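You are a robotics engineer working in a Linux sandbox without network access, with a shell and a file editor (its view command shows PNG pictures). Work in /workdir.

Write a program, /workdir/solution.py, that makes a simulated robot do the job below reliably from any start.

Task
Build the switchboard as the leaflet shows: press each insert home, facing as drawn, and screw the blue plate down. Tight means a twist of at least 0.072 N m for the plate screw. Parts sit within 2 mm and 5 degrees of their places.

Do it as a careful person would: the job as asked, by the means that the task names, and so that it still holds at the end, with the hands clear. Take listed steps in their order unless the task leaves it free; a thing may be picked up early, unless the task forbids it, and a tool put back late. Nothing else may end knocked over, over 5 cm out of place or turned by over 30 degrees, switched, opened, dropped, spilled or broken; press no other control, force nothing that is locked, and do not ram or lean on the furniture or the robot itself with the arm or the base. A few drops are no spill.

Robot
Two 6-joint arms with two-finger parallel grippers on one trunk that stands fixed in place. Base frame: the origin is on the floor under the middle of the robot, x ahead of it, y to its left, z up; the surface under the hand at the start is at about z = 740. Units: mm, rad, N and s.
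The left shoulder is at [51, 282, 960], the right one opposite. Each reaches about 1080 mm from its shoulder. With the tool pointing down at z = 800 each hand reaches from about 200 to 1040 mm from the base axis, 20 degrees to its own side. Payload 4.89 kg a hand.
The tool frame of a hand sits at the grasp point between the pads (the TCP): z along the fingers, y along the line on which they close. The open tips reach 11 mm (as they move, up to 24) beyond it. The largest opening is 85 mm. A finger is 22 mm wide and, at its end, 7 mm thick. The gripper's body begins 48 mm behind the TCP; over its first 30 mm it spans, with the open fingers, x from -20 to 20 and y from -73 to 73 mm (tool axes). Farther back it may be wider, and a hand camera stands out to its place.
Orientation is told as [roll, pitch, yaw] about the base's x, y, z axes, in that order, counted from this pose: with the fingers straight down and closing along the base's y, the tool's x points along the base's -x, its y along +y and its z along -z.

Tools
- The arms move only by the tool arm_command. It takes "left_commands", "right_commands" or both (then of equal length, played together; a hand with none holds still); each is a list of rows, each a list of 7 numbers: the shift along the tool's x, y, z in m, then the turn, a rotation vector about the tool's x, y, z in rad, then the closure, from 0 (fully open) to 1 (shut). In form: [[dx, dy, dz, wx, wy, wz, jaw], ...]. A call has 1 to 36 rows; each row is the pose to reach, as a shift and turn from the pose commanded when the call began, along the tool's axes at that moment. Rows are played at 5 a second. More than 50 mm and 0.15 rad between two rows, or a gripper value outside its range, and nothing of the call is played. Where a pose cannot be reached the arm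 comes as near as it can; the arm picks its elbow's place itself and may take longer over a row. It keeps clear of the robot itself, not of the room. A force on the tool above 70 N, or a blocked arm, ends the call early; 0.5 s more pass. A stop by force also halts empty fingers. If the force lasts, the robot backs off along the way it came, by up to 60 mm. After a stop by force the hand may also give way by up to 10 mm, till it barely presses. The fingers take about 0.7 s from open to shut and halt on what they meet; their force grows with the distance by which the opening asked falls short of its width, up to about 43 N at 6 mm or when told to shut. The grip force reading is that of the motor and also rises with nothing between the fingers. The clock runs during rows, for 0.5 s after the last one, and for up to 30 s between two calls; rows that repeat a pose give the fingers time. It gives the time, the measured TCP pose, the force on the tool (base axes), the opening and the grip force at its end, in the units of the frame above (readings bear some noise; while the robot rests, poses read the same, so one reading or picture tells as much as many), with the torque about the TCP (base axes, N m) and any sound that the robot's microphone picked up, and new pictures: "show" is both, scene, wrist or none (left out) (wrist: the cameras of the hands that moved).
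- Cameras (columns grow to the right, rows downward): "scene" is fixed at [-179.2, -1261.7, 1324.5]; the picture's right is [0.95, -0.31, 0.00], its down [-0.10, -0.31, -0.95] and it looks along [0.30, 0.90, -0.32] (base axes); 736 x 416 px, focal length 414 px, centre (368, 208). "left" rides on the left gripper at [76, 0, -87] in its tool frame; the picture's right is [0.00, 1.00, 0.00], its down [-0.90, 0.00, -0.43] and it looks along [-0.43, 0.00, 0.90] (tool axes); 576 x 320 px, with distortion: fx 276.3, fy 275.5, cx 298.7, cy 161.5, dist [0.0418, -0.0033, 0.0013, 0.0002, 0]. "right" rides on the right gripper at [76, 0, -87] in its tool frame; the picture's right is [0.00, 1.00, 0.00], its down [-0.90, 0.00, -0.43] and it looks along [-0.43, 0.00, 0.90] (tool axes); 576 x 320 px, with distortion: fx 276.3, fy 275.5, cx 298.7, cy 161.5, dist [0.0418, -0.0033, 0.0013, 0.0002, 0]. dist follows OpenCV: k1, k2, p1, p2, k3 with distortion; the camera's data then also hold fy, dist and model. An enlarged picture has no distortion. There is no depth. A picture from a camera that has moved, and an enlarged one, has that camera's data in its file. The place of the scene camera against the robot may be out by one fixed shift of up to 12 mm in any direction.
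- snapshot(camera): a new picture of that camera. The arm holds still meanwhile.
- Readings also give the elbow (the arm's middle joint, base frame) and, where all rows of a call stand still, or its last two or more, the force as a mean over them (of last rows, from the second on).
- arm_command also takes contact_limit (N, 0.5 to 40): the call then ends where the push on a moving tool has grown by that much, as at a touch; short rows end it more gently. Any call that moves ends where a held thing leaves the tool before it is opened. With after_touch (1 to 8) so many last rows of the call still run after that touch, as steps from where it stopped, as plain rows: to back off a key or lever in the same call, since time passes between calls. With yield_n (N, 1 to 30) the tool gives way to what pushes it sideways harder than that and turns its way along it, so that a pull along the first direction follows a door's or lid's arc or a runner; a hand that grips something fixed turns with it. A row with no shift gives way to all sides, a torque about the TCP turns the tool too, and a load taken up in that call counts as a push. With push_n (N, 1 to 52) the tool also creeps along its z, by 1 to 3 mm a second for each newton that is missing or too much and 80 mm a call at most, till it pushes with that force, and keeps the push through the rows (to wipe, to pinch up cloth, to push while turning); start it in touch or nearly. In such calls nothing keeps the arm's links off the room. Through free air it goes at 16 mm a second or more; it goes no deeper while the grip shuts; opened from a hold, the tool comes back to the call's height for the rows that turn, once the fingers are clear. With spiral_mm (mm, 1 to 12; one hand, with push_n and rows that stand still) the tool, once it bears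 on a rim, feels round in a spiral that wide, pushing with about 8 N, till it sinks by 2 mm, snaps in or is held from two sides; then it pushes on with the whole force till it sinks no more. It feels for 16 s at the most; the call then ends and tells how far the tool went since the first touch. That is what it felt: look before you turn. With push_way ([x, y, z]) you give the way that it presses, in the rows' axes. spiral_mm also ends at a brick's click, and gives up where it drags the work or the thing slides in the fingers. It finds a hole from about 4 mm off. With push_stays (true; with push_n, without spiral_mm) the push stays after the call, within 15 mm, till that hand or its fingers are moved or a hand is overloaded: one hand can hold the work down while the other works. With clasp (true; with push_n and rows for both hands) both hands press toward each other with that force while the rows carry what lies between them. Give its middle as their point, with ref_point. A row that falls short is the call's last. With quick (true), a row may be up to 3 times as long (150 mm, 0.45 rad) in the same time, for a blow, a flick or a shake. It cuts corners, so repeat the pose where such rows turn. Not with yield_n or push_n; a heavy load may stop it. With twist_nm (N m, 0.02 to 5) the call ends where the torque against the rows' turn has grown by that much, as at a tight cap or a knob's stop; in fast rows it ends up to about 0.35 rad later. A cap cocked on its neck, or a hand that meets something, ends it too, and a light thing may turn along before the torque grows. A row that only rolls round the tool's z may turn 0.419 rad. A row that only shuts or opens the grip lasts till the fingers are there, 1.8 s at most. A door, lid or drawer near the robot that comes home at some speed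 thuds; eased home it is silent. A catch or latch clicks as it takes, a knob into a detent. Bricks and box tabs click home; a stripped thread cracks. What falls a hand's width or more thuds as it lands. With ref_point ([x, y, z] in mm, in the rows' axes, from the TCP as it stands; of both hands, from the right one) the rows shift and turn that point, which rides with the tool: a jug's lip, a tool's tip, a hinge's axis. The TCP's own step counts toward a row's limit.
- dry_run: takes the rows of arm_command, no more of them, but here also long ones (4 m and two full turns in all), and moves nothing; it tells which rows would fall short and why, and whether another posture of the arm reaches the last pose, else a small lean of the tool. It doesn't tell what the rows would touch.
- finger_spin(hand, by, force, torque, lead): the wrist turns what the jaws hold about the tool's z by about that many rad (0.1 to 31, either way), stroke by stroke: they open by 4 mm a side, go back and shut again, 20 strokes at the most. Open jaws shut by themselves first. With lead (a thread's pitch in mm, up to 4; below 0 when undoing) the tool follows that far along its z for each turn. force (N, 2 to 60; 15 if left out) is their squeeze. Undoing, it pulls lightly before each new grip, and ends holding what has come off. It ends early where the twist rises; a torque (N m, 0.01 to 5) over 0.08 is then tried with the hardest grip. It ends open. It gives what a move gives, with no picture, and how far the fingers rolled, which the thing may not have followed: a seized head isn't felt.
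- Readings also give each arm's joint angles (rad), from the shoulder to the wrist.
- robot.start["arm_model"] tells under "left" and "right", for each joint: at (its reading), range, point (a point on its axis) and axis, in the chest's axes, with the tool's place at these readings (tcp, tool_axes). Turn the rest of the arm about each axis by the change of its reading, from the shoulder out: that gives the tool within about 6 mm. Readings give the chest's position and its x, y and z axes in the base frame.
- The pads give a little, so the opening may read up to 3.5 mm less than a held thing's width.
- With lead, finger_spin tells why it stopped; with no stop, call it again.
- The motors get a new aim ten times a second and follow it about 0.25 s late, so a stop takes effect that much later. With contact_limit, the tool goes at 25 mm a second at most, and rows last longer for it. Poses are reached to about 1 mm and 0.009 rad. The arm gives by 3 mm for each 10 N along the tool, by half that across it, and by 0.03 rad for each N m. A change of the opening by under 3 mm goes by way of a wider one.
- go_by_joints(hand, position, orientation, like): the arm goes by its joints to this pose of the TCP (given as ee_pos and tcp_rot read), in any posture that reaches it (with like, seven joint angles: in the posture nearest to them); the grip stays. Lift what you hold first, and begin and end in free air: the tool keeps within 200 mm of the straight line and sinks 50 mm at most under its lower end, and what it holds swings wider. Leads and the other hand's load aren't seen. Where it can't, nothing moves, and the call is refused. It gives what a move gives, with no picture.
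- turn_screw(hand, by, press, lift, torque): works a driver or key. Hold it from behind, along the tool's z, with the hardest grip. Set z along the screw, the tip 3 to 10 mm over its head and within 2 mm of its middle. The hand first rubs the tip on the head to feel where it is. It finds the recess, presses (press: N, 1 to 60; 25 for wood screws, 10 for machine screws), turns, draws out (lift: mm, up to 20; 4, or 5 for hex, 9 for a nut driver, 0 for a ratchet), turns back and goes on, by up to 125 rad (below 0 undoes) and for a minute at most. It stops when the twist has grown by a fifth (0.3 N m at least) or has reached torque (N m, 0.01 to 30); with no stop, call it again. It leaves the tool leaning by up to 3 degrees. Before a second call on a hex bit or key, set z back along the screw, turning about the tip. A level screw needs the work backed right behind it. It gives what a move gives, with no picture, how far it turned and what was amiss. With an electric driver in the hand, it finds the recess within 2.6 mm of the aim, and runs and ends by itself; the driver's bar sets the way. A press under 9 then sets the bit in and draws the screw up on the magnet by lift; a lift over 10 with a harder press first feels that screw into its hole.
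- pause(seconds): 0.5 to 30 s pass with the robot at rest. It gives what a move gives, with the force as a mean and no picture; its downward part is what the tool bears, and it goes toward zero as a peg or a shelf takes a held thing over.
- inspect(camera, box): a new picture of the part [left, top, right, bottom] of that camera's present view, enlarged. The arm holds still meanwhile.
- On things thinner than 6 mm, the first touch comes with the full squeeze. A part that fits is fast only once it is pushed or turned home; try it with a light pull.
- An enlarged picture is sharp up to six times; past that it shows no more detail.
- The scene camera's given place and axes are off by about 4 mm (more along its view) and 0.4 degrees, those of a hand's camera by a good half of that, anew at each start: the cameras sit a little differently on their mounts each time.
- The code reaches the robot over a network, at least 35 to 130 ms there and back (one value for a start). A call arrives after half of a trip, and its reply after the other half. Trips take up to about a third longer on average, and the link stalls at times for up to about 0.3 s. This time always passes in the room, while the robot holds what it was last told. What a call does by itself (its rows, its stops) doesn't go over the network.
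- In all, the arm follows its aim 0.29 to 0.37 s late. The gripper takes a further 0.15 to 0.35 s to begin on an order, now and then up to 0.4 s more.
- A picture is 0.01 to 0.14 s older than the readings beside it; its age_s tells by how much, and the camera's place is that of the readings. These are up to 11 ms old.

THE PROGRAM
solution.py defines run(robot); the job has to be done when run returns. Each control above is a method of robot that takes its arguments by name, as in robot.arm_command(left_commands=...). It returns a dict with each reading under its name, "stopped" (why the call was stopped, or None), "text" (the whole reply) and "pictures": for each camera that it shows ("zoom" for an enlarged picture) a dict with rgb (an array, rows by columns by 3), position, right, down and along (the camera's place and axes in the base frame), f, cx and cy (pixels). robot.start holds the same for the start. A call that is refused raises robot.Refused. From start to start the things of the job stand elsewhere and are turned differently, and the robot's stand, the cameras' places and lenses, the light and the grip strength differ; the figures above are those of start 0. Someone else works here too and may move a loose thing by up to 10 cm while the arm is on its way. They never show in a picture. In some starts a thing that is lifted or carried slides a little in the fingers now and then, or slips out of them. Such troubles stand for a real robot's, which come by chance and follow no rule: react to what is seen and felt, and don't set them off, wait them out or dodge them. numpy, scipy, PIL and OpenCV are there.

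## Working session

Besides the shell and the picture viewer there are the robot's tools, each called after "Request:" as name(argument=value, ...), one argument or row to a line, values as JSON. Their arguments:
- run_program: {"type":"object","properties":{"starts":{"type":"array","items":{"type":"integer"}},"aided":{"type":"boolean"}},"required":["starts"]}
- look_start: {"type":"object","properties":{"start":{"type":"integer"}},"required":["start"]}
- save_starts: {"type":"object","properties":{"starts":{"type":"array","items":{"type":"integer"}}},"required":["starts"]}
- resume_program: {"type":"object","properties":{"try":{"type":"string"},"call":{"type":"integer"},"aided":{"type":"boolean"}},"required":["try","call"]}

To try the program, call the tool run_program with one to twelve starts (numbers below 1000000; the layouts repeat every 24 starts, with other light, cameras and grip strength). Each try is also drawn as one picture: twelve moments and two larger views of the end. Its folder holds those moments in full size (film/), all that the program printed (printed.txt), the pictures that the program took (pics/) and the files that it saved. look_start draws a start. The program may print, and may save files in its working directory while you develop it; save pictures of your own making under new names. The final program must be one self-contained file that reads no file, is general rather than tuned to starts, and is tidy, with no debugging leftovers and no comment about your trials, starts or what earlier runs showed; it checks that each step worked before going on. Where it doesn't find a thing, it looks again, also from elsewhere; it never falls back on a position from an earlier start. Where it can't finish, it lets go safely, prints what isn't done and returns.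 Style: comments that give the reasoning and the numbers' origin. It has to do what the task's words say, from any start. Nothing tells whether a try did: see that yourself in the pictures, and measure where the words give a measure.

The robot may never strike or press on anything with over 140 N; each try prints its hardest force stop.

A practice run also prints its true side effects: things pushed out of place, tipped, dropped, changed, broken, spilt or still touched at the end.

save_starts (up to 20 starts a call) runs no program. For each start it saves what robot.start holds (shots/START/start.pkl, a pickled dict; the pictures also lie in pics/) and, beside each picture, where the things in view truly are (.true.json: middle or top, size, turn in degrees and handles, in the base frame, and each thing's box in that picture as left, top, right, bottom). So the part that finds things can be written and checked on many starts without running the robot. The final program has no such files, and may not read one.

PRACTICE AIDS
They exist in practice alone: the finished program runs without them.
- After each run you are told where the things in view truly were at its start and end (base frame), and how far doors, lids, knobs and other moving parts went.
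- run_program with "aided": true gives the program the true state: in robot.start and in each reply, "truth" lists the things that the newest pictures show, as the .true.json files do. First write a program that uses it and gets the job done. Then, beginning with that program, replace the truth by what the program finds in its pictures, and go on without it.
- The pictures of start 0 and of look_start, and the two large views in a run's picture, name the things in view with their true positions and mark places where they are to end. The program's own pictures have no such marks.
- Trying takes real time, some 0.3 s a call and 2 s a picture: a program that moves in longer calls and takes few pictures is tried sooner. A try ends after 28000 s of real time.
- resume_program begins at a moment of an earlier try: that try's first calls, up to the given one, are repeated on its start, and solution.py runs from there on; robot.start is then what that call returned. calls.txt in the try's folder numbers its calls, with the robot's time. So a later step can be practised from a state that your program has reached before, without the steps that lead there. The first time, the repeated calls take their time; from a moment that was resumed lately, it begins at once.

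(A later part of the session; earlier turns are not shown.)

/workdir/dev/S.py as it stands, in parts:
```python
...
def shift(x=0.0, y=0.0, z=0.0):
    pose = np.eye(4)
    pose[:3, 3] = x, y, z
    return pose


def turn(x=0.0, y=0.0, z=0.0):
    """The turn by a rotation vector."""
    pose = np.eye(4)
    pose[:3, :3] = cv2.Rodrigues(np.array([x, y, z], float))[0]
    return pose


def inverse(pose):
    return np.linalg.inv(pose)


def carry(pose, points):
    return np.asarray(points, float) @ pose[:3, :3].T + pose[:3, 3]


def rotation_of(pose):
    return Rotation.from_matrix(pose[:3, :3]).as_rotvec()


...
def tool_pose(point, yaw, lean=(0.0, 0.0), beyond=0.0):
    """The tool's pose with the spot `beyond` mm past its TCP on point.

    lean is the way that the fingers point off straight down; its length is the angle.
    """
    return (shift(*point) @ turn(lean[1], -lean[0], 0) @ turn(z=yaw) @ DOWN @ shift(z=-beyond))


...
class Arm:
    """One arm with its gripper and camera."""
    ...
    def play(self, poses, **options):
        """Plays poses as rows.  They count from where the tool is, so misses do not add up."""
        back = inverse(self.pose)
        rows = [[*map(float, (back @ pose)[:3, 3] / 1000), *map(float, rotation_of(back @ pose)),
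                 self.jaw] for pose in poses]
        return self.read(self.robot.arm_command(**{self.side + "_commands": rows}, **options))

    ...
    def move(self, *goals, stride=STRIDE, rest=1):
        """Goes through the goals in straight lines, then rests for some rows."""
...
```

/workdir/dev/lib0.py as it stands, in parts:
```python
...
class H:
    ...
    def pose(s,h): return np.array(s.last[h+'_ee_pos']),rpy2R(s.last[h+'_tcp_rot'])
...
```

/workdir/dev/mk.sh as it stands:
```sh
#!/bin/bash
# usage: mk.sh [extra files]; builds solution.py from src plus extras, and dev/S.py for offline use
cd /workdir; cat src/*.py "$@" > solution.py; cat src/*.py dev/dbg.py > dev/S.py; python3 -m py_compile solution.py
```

```bash
cd /workdir; cat runs/008_start1/out.txt
```

```text
axis 0 
 [[ 0.   0.   0.   0.   1.   0.8  0.8  0.8  0.8  0.8  0.8  1.   1.   1.   1.   1.   1.   1.   1.  -0.1 -0.1 -0.1 -0.1 -0.1]
 [ 0.   0.   0.   0.  -0.1  0.   0.   0.   0.   0.   0.  -0.1 -0.1 -0.1 -0.1 -0.1 -0.1 -0.1 -0.1  0.2  0.2  0.2  0.2  0.2]
 [ 0.   0.   0.   0.   0.4 -0.6 -0.6 -0.6 -0.6 -0.6 -0.6  0.3  0.2  0.2  0.2  0.2  0.2  0.2  0.2  0.3  0.2  0.3  0.2  0.3]]
axis 1 
 [[ 0.   0.   0.   0.   0.   0.   0.   0.   0.   0.   0.3  0.3  0.3  0.3  0.3  0.3  0.1  0.1  0.1  0.1  0.1  0.1  0.1  0.1]
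 [ 0.   0.   0.   0.   0.   0.   0.   0.   0.   0.   0.8  0.8  0.8  0.8  0.8  0.8 -0.1  0.   0.   0.  -0.1 -0.1 -0.1 -0.1]
 [ 0.   0.   0.  -0.1 -0.1 -0.1 -0.1 -0.1 -0.1  0.   0.   0.   0.   0.   0.   0.  -0.1 -0.2 -0.2 -0.2 -0.2 -0.2 -0.2 -0.2]]
axis 2 
 [[ 0.   0.   0.   0.   0.   0.   0.   0.   0.   0.  -0.2 -0.2 -0.2 -0.2 -0.2 -0.2 -0.2  0.   0.   0.   0.   0.   0.   0. ]
 [ 0.   0.   0.   0.   0.   0.1  0.1  0.1  0.1  0.1  0.   0.   0.   0.   0.1  0.   0.  -1.1 -1.1 -1.1 -1.1 -1.1 -1.1 -1.1]
 [ 0.   0.   0.   0.   0.   0.   0.   0.   0.   0.   1.   0.9  0.9  0.9  0.9  0.9  0.9  0.1  0.1  0.1  0.1  0.1  0.1  0.2]]
1 [-0.6  1.  -0.7]|6 [ 0.2 -0.1 -0.3]|3 [ 0.3 -0.3  0.6]|3 [-0.8  0.  -0.3]|6 [ 0.4  0.  -0.3]|3 [ 0.4 -0.1  0.7]|3 [-0.8  0.2 -0.2]|6
1 [-0.2  0.4  0.6]|3 [-0.1 -0.6 -0.6]|6 [0.2 0.4 0.7]|3 [ 0.1  0.3 -0.6]|3 [ 0.  -0.4  0.5]|6 [-0.1  0.7 -0.8]|3 [ 0.  -0.4  0.3]|3
1 [-0.2 -1.1 -0.3]|4 [ 0.   0.  -0.3]|3 [0.  0.1 1. ]|6 [ 0.1  0.  -0.2]|3 [ 0.1  0.  -0.2]|3 [ 0.1  0.  -0.2]|6 [ 0.1  0.  -0.1]|3
1 [-0.1  0.6  0.6]|6 [-0.4 -0.5  0.7]|3 [-0.2  0.3 -0.6]|3 [-0.2  0.4 -0.6]|6 [ 0.8 -0.5  0.4]|3 [-0.   0.6  0.5]|3 [-0.2 -0.4 -0.5]|6
0.6 [ 0.1 -0.6 -0.2]|3 [ 0.2 -0.4 -0.3]|3 [-0.6 -0.2  0.8]|6 [-0.6 -0.2  0.8]|6 [ 0.3 -0.3 -0.4]|3 [ 0.4  0.7 -0.6]|3 [ 0.4  0.6 -0.5]|3
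0.6 [ 0.5 -0.  -0.9]|6 [ 0.7  0.7 -0.1]|6 [-0.5 -0.3 -0.2]|3 [-0.1  0.7 -0.2]|3 [ 0.6 -0.3  0.8]|3 [-0.5 -0.1 -0.2]|3 [ 0.5 -0.3 -0.2]|6
0.6 [ 0.   0.3 -1. ]|3 [ 0.1  0.5 -0.4]|3 [ 0.1  0.5 -0.4]|3 [ 0.1 -0.5 -0.1]|3 [0.2 0.5 0.1]|3 [ 0.  -0.5  0.9]|6 [ 0.2  0.5 -0. ]|3
0.6 [-0.2 -0.1  1.3]|6 [ 0.  -0.3  0.3]|6 [-0.2  0.9  0.3]|3 [-0.3 -0.1 -1. ]|3 [ 0.8 -0.2  0.1]|3 [-0.2  0.1  0.2]|3 [-0.2  0.1  0.2]|6
```

```bash
cd /workdir; cat > dev/x3.py <<'EOF'
def jac(robot,a):
    m=robot.start['arm_model'][a.side]; q=np.array(a.reply[a.side+'_joint angles'])-m['at']
    T=shift(*robot.start['chest position']); out=[]
    for k in (0,1,3,4,5,6):
        p,ax=np.array(m['point'][k]),np.array(m['axis'][k])
        out.append((carry(T,p),T[:3,:3]@ax)); T=T@shift(*p)@turn(*(ax*q[k]))@shift(*-p)
    return out
def run(robot):
    L,R=Arm(robot,'left'),Arm(robot,'right')
    f=open('out.txt','w')
    np.set_printoptions(precision=1,linewidth=250)
    a=R; g=tool_pose([750,-250,850],1.5); a.move(g,rest=4)
    A=jac(robot,a); J=np.array([np.r_[np.cross(ax,a.pose[:3,3]-p),ax*200] for p,ax in A]).T
    for j in range(6):
        p0=a.pose.copy(); o=[]; jr=[]; p,ax=A[j]; st=0.0004 if j<3 else 0.0008
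        for k in range(28):
            d=st if k<14 else -st
            a.play([shift(*p)@turn(*(ax*d))@shift(*-p)@a.pose]*2)
            e=np.r_[(a.pose-p0)[:3,3],200*rotation_of(a.pose@inverse(p0))]
            o.append(1000*np.linalg.solve(J,e)); jr.append(a.reply['right_joint angles'][(0,1,3,4,5,6)[j]])
        o=np.array(o); print('joint',j,o[:,j],'others',abs(np.delete(o,j,1)).max(0),'\n   ',np.round((np.array(jr)-jr[0])*1000).astype(int),file=f)
    f.close()
EOF
dev/mk.sh dev/dbg.py dev/x1.py dev/x3.py
```

```text
(no output)
```

Request:
run_program(
  starts=[4],
  aided=true,
)

```text
start 4: the program ran to its end; ended at 194 s after 169 calls; force stops 0; side effects: none; picture: runs/009_start4/film.png
truly, at the start (base frame, mm): wooden switchboard base middle [582.0, -95.0, 757.0], turned -93.0 degrees; blue face plate middle [589.0, -313.0, 746.0], turned 0.0 degrees; three pin socket middle [716.0, 106.0, 755.0], turned 170.0 degrees; three pin socket middle [487.0, 231.0, 755.0], turned -123.0 degrees; three pin socket middle [780.0, 293.0, 755.0], turned -162.0 degrees; iron regulator middle [445.0, 325.0, 759.0], turned 127.0 degrees; fuse base middle [711.0, -56.0, 755.0], turned 127.0 degrees; cream switch middle [390.0, -254.0, 757.0], turned 4.0 degrees; cream switch middle [650.0, 83.0, 757.0], turned -131.0 degrees; green pilot lamp middle [543.0, 309.0, 756.0], turned 149.0 degrees; black charging outlet middle [588.0, 197.0, 755.0], turned 12.0 degrees; white fuse bridge middle [494.0, 141.0, 752.0], turned -122.0 degrees; plate screw middle [578.0, 137.0, 750.0], turned -165.0 degrees; cross screwdriver middle [536.0, -466.0, 755.0], turned 7.0 degrees; yellow phone middle [480.0, 465.0, 748.0], turned -178.0 degrees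; headset middle [635.0, 490.0, 748.0], turned -6.0 degrees
truly, at the end (base frame, mm): wooden switchboard base middle [582.0, -95.0, 757.0], turned -93.0 degrees; blue face plate middle [589.0, -313.0, 746.0], turned 0.0 degrees; three pin socket middle [716.0, 106.0, 755.0], turned 170.0 degrees; three pin socket middle [487.0, 231.0, 755.0], turned -123.0 degrees; three pin socket middle [780.0, 293.0, 755.0], turned -162.0 degrees; iron regulator middle [445.0, 325.0, 759.0], turned 127.0 degrees; fuse base middle [711.0, -56.0, 755.0], turned 127.0 degrees; red main switch middle [394.0, 244.0, 757.0], turned -29.0 degrees; cream switch middle [390.0, -254.0, 757.0], turned 4.0 degrees; cream switch middle [650.0, 83.0, 757.0], turned -131.0 degrees; green pilot lamp middle [543.0, 309.0, 756.0], turned 149.0 degrees; black charging outlet middle [588.0, 197.0, 755.0], turned 12.0 degrees; white fuse bridge middle [494.0, 141.0, 752.0], turned -122.0 degrees; plate screw middle [578.0, 137.0, 750.0], turned -165.0 degrees; leaflet middle [897.0, -37.0, 873.0], turned -82.0 degrees; cross screwdriver middle [536.0, -466.0, 755.0], turned 7.0 degrees
```

```bash
cd /workdir; cat runs/009_start4/out.txt
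```

```text
joint 0 [0.  1.9 1.8 1.8 2.5 2.4 3.5 4.2 4.2 5.4 5.4 5.4 5.4 6.5 6.4 6.4 5.6 5.6 4.  4.2 4.2 4.2 3.4 3.4 3.5 1.6 1.6 1.5] others [2.4 6.  3.6 0.  5.6] 
    [0 3 1 1 3 3 3 5 5 5 5 5 5 7 7 7 5 5 5 5 5 5 3 3 3 1 1 1]
joint 1 [ 0.   0.  -0.2 -0.2  1.3  1.3  2.6  2.4  2.4  3.9  5.   5.   5.   5.   5.   5.   5.   2.   2.   3.4  3.5  2.3  2.3  0.7  0.9  0.7 -1.6 -1.6] others [1.4 5.4 7.4 0.  1.4] 
    [ 0  0  0  0  2  2  3  3  3  3  5  5  5  5  5  5  5  2  2  3  3  2  2  2  2  2 -2 -2]
joint 2 [-0.  -0.  -0.   2.9  3.4  6.6  6.2  6.2  7.9  7.9  7.9  7.9  7.9  8.6  8.5  8.5  7.3  7.3  7.3  3.6  3.9  3.9  3.5  3.5  1.4  1.4 -0.7 -1.1] others [1.4 2.4 8.8 0.  1.4] 
    [ 0  0  0  2  4  7  7  7  7  7  7  7  7  7  7  7  7  7  7  4  4  4  4  4  0  0 -1 -1]
joint 3 [-2.7 -2.7 -2.7 -4.9 -5.1 -5.1 -6.3  5.9  6.1  6.1  6.1  8.1  8.1  8.1  8.1  8.1  9.7  9.7  9.7  9.7 11.6 11.8 -0.4 -0.3  2.3  2.1  3.1  2.9] others [2.1 4.6 7.9 4.1 2.1] 
    [ 0  0  0 -2 -2 -2 -4  9  9  9  9 14 14 14 14 14 14 14 14 14 17 17  3  3  5  5  7  7]
joint 4 [-0.  -0.   0.   0.   8.8  8.8  8.8  8.8  8.8  8.8  8.8  8.8  8.8  8.8  8.8  8.8  8.8  8.8  8.8  8.8  8.8  8.8  8.8  8.8  8.8  8.8  0.1  0.1] others [2.2 2.1 4.7 4.7 3.2] 
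    [0 0 0 0 9 9 9 9 9 9 9 9 9 9 9 9 9 9 9 9 9 9 9 9 9 9 0 2]
joint 5 [ 0.  -0.  -0.  -0.  -0.  -1.  -1.5 -0.1  7.8  7.8  7.8  7.8  7.8  7.8  7.8  7.8  7.8  7.8  7.8  7.8  6.3  7.7 -2.5 -2.4 -2.4 -2.4 -2.4 -2.4] others [1.7 3.5 6.  2.5 0.1] 
    [ 0  0  0  0  0  0 -2  0  9  9  9  9  9  9  9  9  9  9  9  9  7  9 -2 -2 -2 -2 -2 -2]
```

```bash
cd /workdir && ls -la . src dev runs && cat dev/mk.sh && cat src/10_basics.py src/20_shapes.py
```

```text
.:
total 76
drwxr-xr-x 10 agent agent  4096 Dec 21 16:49 .
drwxr-xr-x 22 root  root   4096 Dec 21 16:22 ..
drwxr-xr-x  2 agent agent  4096 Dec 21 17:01 __pycache__
drwxr-xr-x  2 agent agent  4096 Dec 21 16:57 dev
drwxr-xr-x  2 agent agent  4096 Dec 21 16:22 pics
drwxr-xr-x  9 agent agent  4096 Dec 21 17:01 runs
drwxr-xr-x 26 agent agent  4096 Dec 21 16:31 shots
-rw-r--r--  1 agent agent 36625 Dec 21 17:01 solution.py
drwxr-xr-x  2 agent agent  4096 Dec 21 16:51 src
drwxr-xr-x  3 agent agent  4096 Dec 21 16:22 start0
drwxr-xr-x  2 agent agent  4096 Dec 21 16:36 v

dev:
total 100
drwxr-xr-x  2 agent agent  4096 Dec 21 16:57 .
drwxr-xr-x 10 agent agent  4096 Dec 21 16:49 ..
-rw-r--r--  1 agent agent 33303 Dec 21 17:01 S.py
-rw-r--r--  1 agent agent  3288 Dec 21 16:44 core1.py
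-rw-r--r--  1 agent agent  1501 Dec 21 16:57 dbg.py
-rw-r--r--  1 agent agent  2064 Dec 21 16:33 lib0.py
-rw-r--r--  1 agent agent  1320 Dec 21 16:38 m1.py
-rw-r--r--  1 agent agent  1306 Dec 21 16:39 m2.py
-rw-r--r--  1 agent agent  3164 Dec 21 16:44 m3.py
-rw-r--r--  1 agent agent  1777 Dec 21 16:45 m4.py
-rwxr-xr-x  1 agent agent   228 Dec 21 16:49 mk.sh
-rw-r--r--  1 agent agent   669 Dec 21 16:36 mont.py
-rw-r--r--  1 agent agent  1102 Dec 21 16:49 t1.py
-rw-r--r--  1 agent agent   973 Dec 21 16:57 t2.py
-rw-r--r--  1 agent agent  2105 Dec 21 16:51 x1.py
-rw-r--r--  1 agent agent  1287 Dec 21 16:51 x2.py
-rw-r--r--  1 agent agent  1217 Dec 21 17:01 x3.py

runs:
total 36
drwxr-xr-x  9 agent agent 4096 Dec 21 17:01 .
drwxr-xr-x 10 agent agent 4096 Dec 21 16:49 ..
drwxr-xr-x  3 agent agent 4096 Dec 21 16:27 002_start1
drwxr-xr-x  4 agent agent 4096 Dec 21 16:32 004_start1
drwxr-xr-x  4 agent agent 4096 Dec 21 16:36 005_start1
drwxr-xr-x  4 agent agent 4096 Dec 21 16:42 006_start1
drwxr-xr-x  4 agent agent 4096 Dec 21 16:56 007_start1
drwxr-xr-x  4 agent agent 4096 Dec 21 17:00 008_start1
drwxr-xr-x  4 agent agent 4096 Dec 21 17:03 009_start4

src:
total 48
drwxr-xr-x  2 agent agent  4096 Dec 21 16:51 .
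drwxr-xr-x 10 agent agent  4096 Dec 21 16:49 ..
-rw-r--r--  1 agent agent  1700 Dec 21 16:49 10_basics.py
-rw-r--r--  1 agent agent 11528 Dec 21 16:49 20_shapes.py
-rw-r--r--  1 agent agent  8840 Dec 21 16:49 30_vision.py
-rw-r--r--  1 agent agent  9734 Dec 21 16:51 40_arm.py
#!/bin/bash
# usage: mk.sh [extra files]; builds solution.py from src plus extras, and dev/S.py for offline use
cd /workdir; cat src/*.py "$@" > solution.py; cat src/*.py dev/dbg.py > dev/S.py; python3 -m py_compile solution.py
"""Builds the switchboard of the leaflet: twelve inserts, the blue plate and its four screws.

Units are mm, rad, N and s.  A pose is a 4 x 4 matrix.  A thing's own frame has its origin in
the middle of its underside, z up, and y toward the side that the leaflet draws at the top.
"""
import itertools
import math

import cv2
import numpy as np
from scipy.ndimage import gaussian_filter1d
from scipy.optimize import least_squares
from scipy.spatial.transform import Rotation

TABLE = 740.0                                   # height of the bench, as the task gives it
UP = np.array([0.0, 0.0, 1.0])


# ------------------------------------------------------------------------------------ poses

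def shift(x=0.0, y=0.0, z=0.0):
    pose = np.eye(4)
    pose[:3, 3] = x, y, z
    return pose


def turn(x=0.0, y=0.0, z=0.0):
    """The turn by a rotation vector."""
    pose = np.eye(4)
    pose[:3, :3] = cv2.Rodrigues(np.array([x, y, z], float))[0]
    return pose


def inverse(pose):
    return np.linalg.inv(pose)


def carry(pose, points):
    return np.asarray(points, float) @ pose[:3, :3].T + pose[:3, 3]


def rotation_of(pose):
    return Rotation.from_matrix(pose[:3, :3]).as_rotvec()


def yaw_of(pose):
    return math.atan2(-pose[0, 1], pose[1, 1])


def wrap(angle):
    return (angle + math.pi) % (2 * math.pi) - math.pi


def norm(vector):
    return float(np.linalg.norm(vector))


def gap(a, b):
    """Distance and angle between two poses."""
    return norm(a[:3, 3] - b[:3, 3]), norm(rotation_of(inverse(a) @ b))


def on_table(x, y, yaw=0.0):
    return shift(x, y, TABLE) @ turn(z=yaw)


DOWN = np.diag([-1.0, 1.0, -1.0, 1.0])          # the tool with roll, pitch and yaw at 0


# ----------------------------------------------------------------------------------- shapes

# Colours as a camera shows them, as a share of the bare bench's colour.
BENCH = (1.0, 1.0, 1.0)
CREAM = (1.08, 1.04, 0.97)
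WHITE = (1.08, 1.07, 1.1)
BLACK = (0.27, 0.27, 0.3)
GREY = (0.46, 0.46, 0.52)
STEEL = (0.62, 0.62, 0.64)
RED = (0.88, 0.3, 0.3)
GREEN = (0.3, 0.78, 0.36)
BLUE = (0.3, 0.48, 0.85)
SKY = (0.35, 0.72, 1.0)
WOOD = (0.7, 0.42, 0.3)
BRASS = (1.1, 0.9, 0.4)
SIDE_LIGHT = 0.74                               # an upright face against one that looks up


class Shape:
    """A thing as coloured blocks and upright rods, with points along their edges."""

    def __init__(self, name, size, spacing=2.5, facings=1):
        self.name, self.size = name, np.array(size, float)
        self.spacing = spacing                  # between edge points
        self.facings = facings                  # 2 if it looks the same after half a turn
        self.blocks, self.rods = np.zeros((0, 9)), np.zeros((0, 8))
        self.points, self.tangents = np.zeros((0, 3)), np.zeros((0, 3))

    def add_edge(self, points, tangents):
        self.points = np.vstack([self.points, points])
        self.tangents = np.vstack([self.tangents, np.broadcast_to(tangents, points.shape)])

    def block(self, x, y, width, length, bottom, top, colour, edges=True):
        low = np.array([x - width / 2, y - length / 2, bottom])
        high = np.array([x + width / 2, y + length / 2, top])
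        self.blocks = np.vstack([self.blocks, [*low, *high, *colour]])
        flat = top - bottom < 0.5               # a print has one outline, not two
        for axis in range((2 if flat else 3) if edges else 0):
            count = max(1, round((high - low)[axis] / self.spacing))
            ends = [(low[k],) if k == axis else (top,) if flat and k == 2 else (low[k], high[k])
                    for k in range(3)]
            for start in itertools.product(*ends):
                steps = (np.arange(count) + 0.5) / count * (high - low)[axis]
                self.add_edge(start + np.outer(steps, np.eye(3)[axis]), np.eye(3)[axis])
        return self

    def rod(self, x, y, radius, bottom, top, colour):
        self.rods = np.vstack([self.rods, [x, y, radius, bottom, top, *colour]])
        angle = np.linspace(0, 2 * math.pi, max(12, round(7 * radius / self.spacing)), False)
        c, s = np.cos(angle), np.sin(angle)
        for z in (top,) if top - bottom < 0.5 else (bottom, top):
            self.add_edge(np.c_[x + radius * c, y + radius * s, z + 0 * c], np.c_[-s, c, 0 * c])
        return self

    def outline(self, eye):
        """Edge points and their directions, with the flanks of the rods as seen from eye."""
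        points, tangents = [self.points], [self.tangents]
        for x, y, radius, bottom, top in self.rods[:, :5]:
            distance = math.hypot(eye[0] - x, eye[1] - y)
            if top - bottom > 2 and distance > 2 * radius:
                z = np.arange(bottom + 0.8, top - 0.5, self.spacing / 2)
                for side in (-1, 1):
                    a = math.atan2(eye[1] - y, eye[0] - x) + side * math.acos(radius / distance)
                    points.append(np.outer(z, UP) + [x + radius * math.cos(a),
                                                     y + radius * math.sin(a), 0])
                    tangents.append(np.tile(UP, (len(z), 1)))
        return np.vstack(points), np.vstack(tangents)

    def cast(self, eye, rays, up):
        """How far each ray (own frame) goes till it meets the thing, and the colour there."""
        rays = np.where(abs(rays) < 1e-9, 1e-9, rays)
        depths, lights = [], []
        if len(self.blocks):
            enter, leave, rise = -np.inf, np.inf, 0.0
            for axis in range(3):
                a = (self.blocks[:, axis] - eye[axis]) / rays[:, axis, None]
                b = (self.blocks[:, axis + 3] - eye[axis]) / rays[:, axis, None]
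                near = np.minimum(a, b)
                rise = np.where(near > enter, -np.sign(rays[:, axis, None]) * up[axis], rise)
                enter, leave = np.maximum(enter, near), np.minimum(leave, np.maximum(a, b))
            depths.append(np.where((enter < leave) & (enter > 0), enter, np.inf))
            lights.append(rise)
        if len(self.rods):
            x, y, radius, bottom, top = self.rods[:, :5].T
            dx, dy, dz = rays.T[:, :, None]
            level = dx * dx + dy * dy
            middle = ((x - eye[0]) * dx + (y - eye[1]) * dy) / level
            inside = middle ** 2 - ((x - eye[0]) ** 2 + (y - eye[1]) ** 2 - radius ** 2) / level
            half = np.sqrt(np.maximum(inside, 0))
            a, b = (bottom - eye[2]) / dz, (top - eye[2]) / dz
            enter = np.maximum(middle - half, np.minimum(a, b))
            leave = np.minimum(middle + half, np.maximum(a, b))
            depths.append(np.where((enter < leave) & (enter > 0), enter, np.inf))
            lights.append(np.where(enter > middle - half, -np.sign(dz) * up[2], 0.0))
        depths, lights = np.hstack(depths), np.hstack(lights)
        first, index = depths.argmin(1), np.arange(len(rays))
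        light = SIDE_LIGHT + (1 - SIDE_LIGHT) * np.clip(lights[index, first], 0, 1)
        colours = np.vstack([self.blocks[:, 6:], self.rods[:, 5:]])
        return depths[index, first], colours[first] * light[:, None]


# All sizes below were measured in enlarged pictures taken from several sides.
WIDE, NARROW = 44.6, 21.6                       # an insert's footprint: WIDE long, either across
FOOT, CAP = 14.0, 30.0                          # tops of its dark foot and of its cap
PRINT = 0.05                                    # thickness given to a print or a painted hole


def insert_shape(name, width, height, colour, facings=1):
    shape = Shape(name, (width, WIDE, height), facings=facings)
    shape.block(0, 0, width, WIDE, 0, FOOT, BLACK)
    return shape.block(0, 0, width, WIDE, FOOT, CAP, colour) if colour else shape


def socket_shape():
    shape = insert_shape("socket", WIDE, CAP, CREAM)
    for x, y, radius in (0, 11, 3.7), (-9.5, -9.3, 2.8), (9.5, -9.3, 2.8):
        shape.rod(x, y, radius, CAP, CAP + PRINT, BLACK)
    return shape


def regulator_shape():
    shape = insert_shape("regulator", WIDE, 39, CREAM).rod(0, 0, 11.7, CAP, 39, GREY)
    return shape.block(0, 6.2, 3.2, 10.4, 39, 39 + PRINT, WHITE)


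def switch_shape(name, colour, mark):
    # The rocker slopes, so only its raised end is modelled, and only the mark's edges are used.
    shape = insert_shape(name, NARROW, 34, colour).block(0, 12, 18, 12, CAP, 33.2, colour, False)
    return shape.block(0, 13, 12, 5, 33.2, 33.2 + PRINT, mark)


def lamp_shape():
    return insert_shape("pilot lamp", NARROW, 32, CREAM, 2).block(0, 0, 13, 26, CAP, 31.6, GREEN)


def outlet_shape():
    shape = insert_shape("charging outlet", NARROW, CAP, BLACK, 2)
    for y in -10, 10:
        shape.block(0, y, 14, 6.5, CAP, CAP + PRINT, WHITE)
        shape.block(0, y, 12.4, 4.8, CAP, CAP + 2 * PRINT, BLACK, False)
        shape.block(0, y, 11, 2, CAP, CAP + 3 * PRINT, BLUE, False)
    return shape


FUSE_FLOOR = 18.0                               # the floor of the fuse base's pocket


def fuse_base_shape():
    shape = insert_shape("fuse base", NARROW, CAP, None, 2)
    shape.block(0, 0, NARROW, WIDE, FOOT, FUSE_FLOOR, CREAM)
    shape.block(0, 0, 15, 33, FUSE_FLOOR, FUSE_FLOOR + PRINT, np.multiply(CREAM, 0.75), False)
    for side in -1, 1:
        shape.block(side * 9.1, 0, 3.4, WIDE, FUSE_FLOOR, CAP, CREAM)
        shape.block(0, side * 19.35, NARROW, 5.9, FUSE_FLOOR, CAP, CREAM)
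    return shape


def bridge_shape():
    shape = Shape("fuse bridge", (14, 32, 24), 2.0, 2).block(0, 0, 13.8, 31.8, 0, 24, WHITE)
    return shape.block(0, 0, 5, 26, 24, 24 + PRINT, BLUE)


SHANK, HEAD = 16.0, 4.3                         # lengths of an M5 plate screw


def screw_shape():
    shape = Shape("screw", (9, 9, SHANK + HEAD), 1.2)
    shape.rod(0, 0, 2.5, 0.4, SHANK, np.multiply(STEEL, 0.85))
    return shape.rod(0, 0, 4.5, SHANK, SHANK + HEAD - 0.8, STEEL)


RIM, FLOOR, BAY_TOP = 34.0, 14.0, 25.0          # heights in the base: frame, bay floor, bay walls
ROW = 34.0                                      # the two rows lie at y = +ROW and -ROW
WIDE_BAYS = [(x, ROW) for x in (-78, -26, 26, 78)]
NARROW_BAYS = [(x, -ROW) for x in range(-87, 88, 29)]
HOLES = [(-114, -66), (114, 66), (114, -66), (-114, 66)]        # crosswise, as one tightens them


def base_shape():
    shape = Shape("base", (244, 148, RIM), 5.0)
    shape.block(0, 0, 212, 122, 0, FLOOR, BLACK, False)
    for side in -1, 1:
        shape.block(0, side * 67.5, 244, 13, 0, RIM, WOOD)
        shape.block(side * 114, 0, 16, 148, 0, RIM, WOOD)
    for x, y in HOLES:
        shape.rod(x, y, 2.4, RIM, RIM + PRINT, (0.1, 0.1, 0.1))
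    for bays, width in (WIDE_BAYS, WIDE), (NARROW_BAYS, NARROW):
        row = bays[0][1]
        for side in -1, 1:
            shape.block(0, row + side * 11, 200, 3.9, FLOOR, FLOOR + PRINT, BRASS)
            shape.block(0, row + side * 24, 204, 3, FLOOR, BAY_TOP, BLACK, False)
        pitch = bays[1][0] - bays[0][0]
        for x in np.arange(len(bays) + 1) * pitch + bays[0][0] - pitch / 2:
            shape.block(x, row, pitch - width - 0.6, 45, FLOOR, BAY_TOP - 1, BLACK, False)
    return shape


SHEET, RIB, RIB_TOP = 3.0, 7.0, 12.0            # the plate's thickness; its rib's width and top


def plate_shape():
    shape = Shape("plate", (244, 148, RIB_TOP), 5.0)
    shape.block(0, 0, 240, 21.6, 0, SHEET, SKY).block(0, 0, 150, RIB, SHEET, RIB_TOP, SKY)
    for side in -1, 1:
        shape.block(0, side * 65.6, 244, 16.8, 0, SHEET, SKY)
    for bays, window in (WIDE_BAYS, 46.4), (NARROW_BAYS, 23.4):
        sides = [-122] + [x + k * window / 2 for x, _ in bays for k in (-1, 1)] + [122]
        for left, right in zip(sides[::2], sides[1::2]):
            shape.block((left + right) / 2, bays[0][1], right - left, 68, 0, SHEET, SKY)
    for x, y in HOLES:
        shape.rod(x, y, 2.9, SHEET, SHEET + PRINT, (0.6, 0.6, 0.6))
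    return shape


SOCKET, REGULATOR, FUSE_BASE = socket_shape(), regulator_shape(), fuse_base_shape()
MAIN_SWITCH = switch_shape("main switch", RED, WHITE)
SWITCH = switch_shape("cream switch", CREAM, RED)
LAMP, OUTLET, BRIDGE, SCREW = lamp_shape(), outlet_shape(), bridge_shape(), screw_shape()
BASE, PLATE = base_shape(), plate_shape()

# The leaflet's steps 2 to 6 in their order: each insert with its seat in the base's frame.
INSERTS = [(shape, shift(*bay, FLOOR)) for shape, bay in zip(
    [SOCKET, SOCKET, SOCKET, REGULATOR,
     FUSE_BASE, MAIN_SWITCH, SWITCH, SWITCH, SWITCH, LAMP, OUTLET], WIDE_BAYS + NARROW_BAYS)]
INSERTS.append((BRIDGE, shift(*NARROW_BAYS[0], FLOOR + FUSE_FLOOR)))


def tip_depth(opening):
    """How far the finger tips reach beyond the TCP (felt on the bench at these openings)."""
    return float(np.interp(opening, [0, 13, 25, 42, 55, 68, 85],
                           [23.9, 24.2, 24.0, 22.2, 19.8, 16.8, 10.9]))


def finger_shape(opening):
    """The fingers and their links in the tool's frame, for what they hide in a picture."""
    shape, tip = Shape("fingers", (0, 0, 0)), tip_depth(opening)
    for side in -1, 1:
        shape.block(0, side * (opening / 2 + 4.5), 23, 9, tip - 15, tip + 0.5, BLACK, False)
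        shape.block(0, side * (opening / 2 + 9), 23, 18, tip - 40, tip - 15, BLACK, False)
        shape.block(0, side * (opening / 2 + 30), 40, 60, -70, tip - 38, BLACK, False)
    return shape
```

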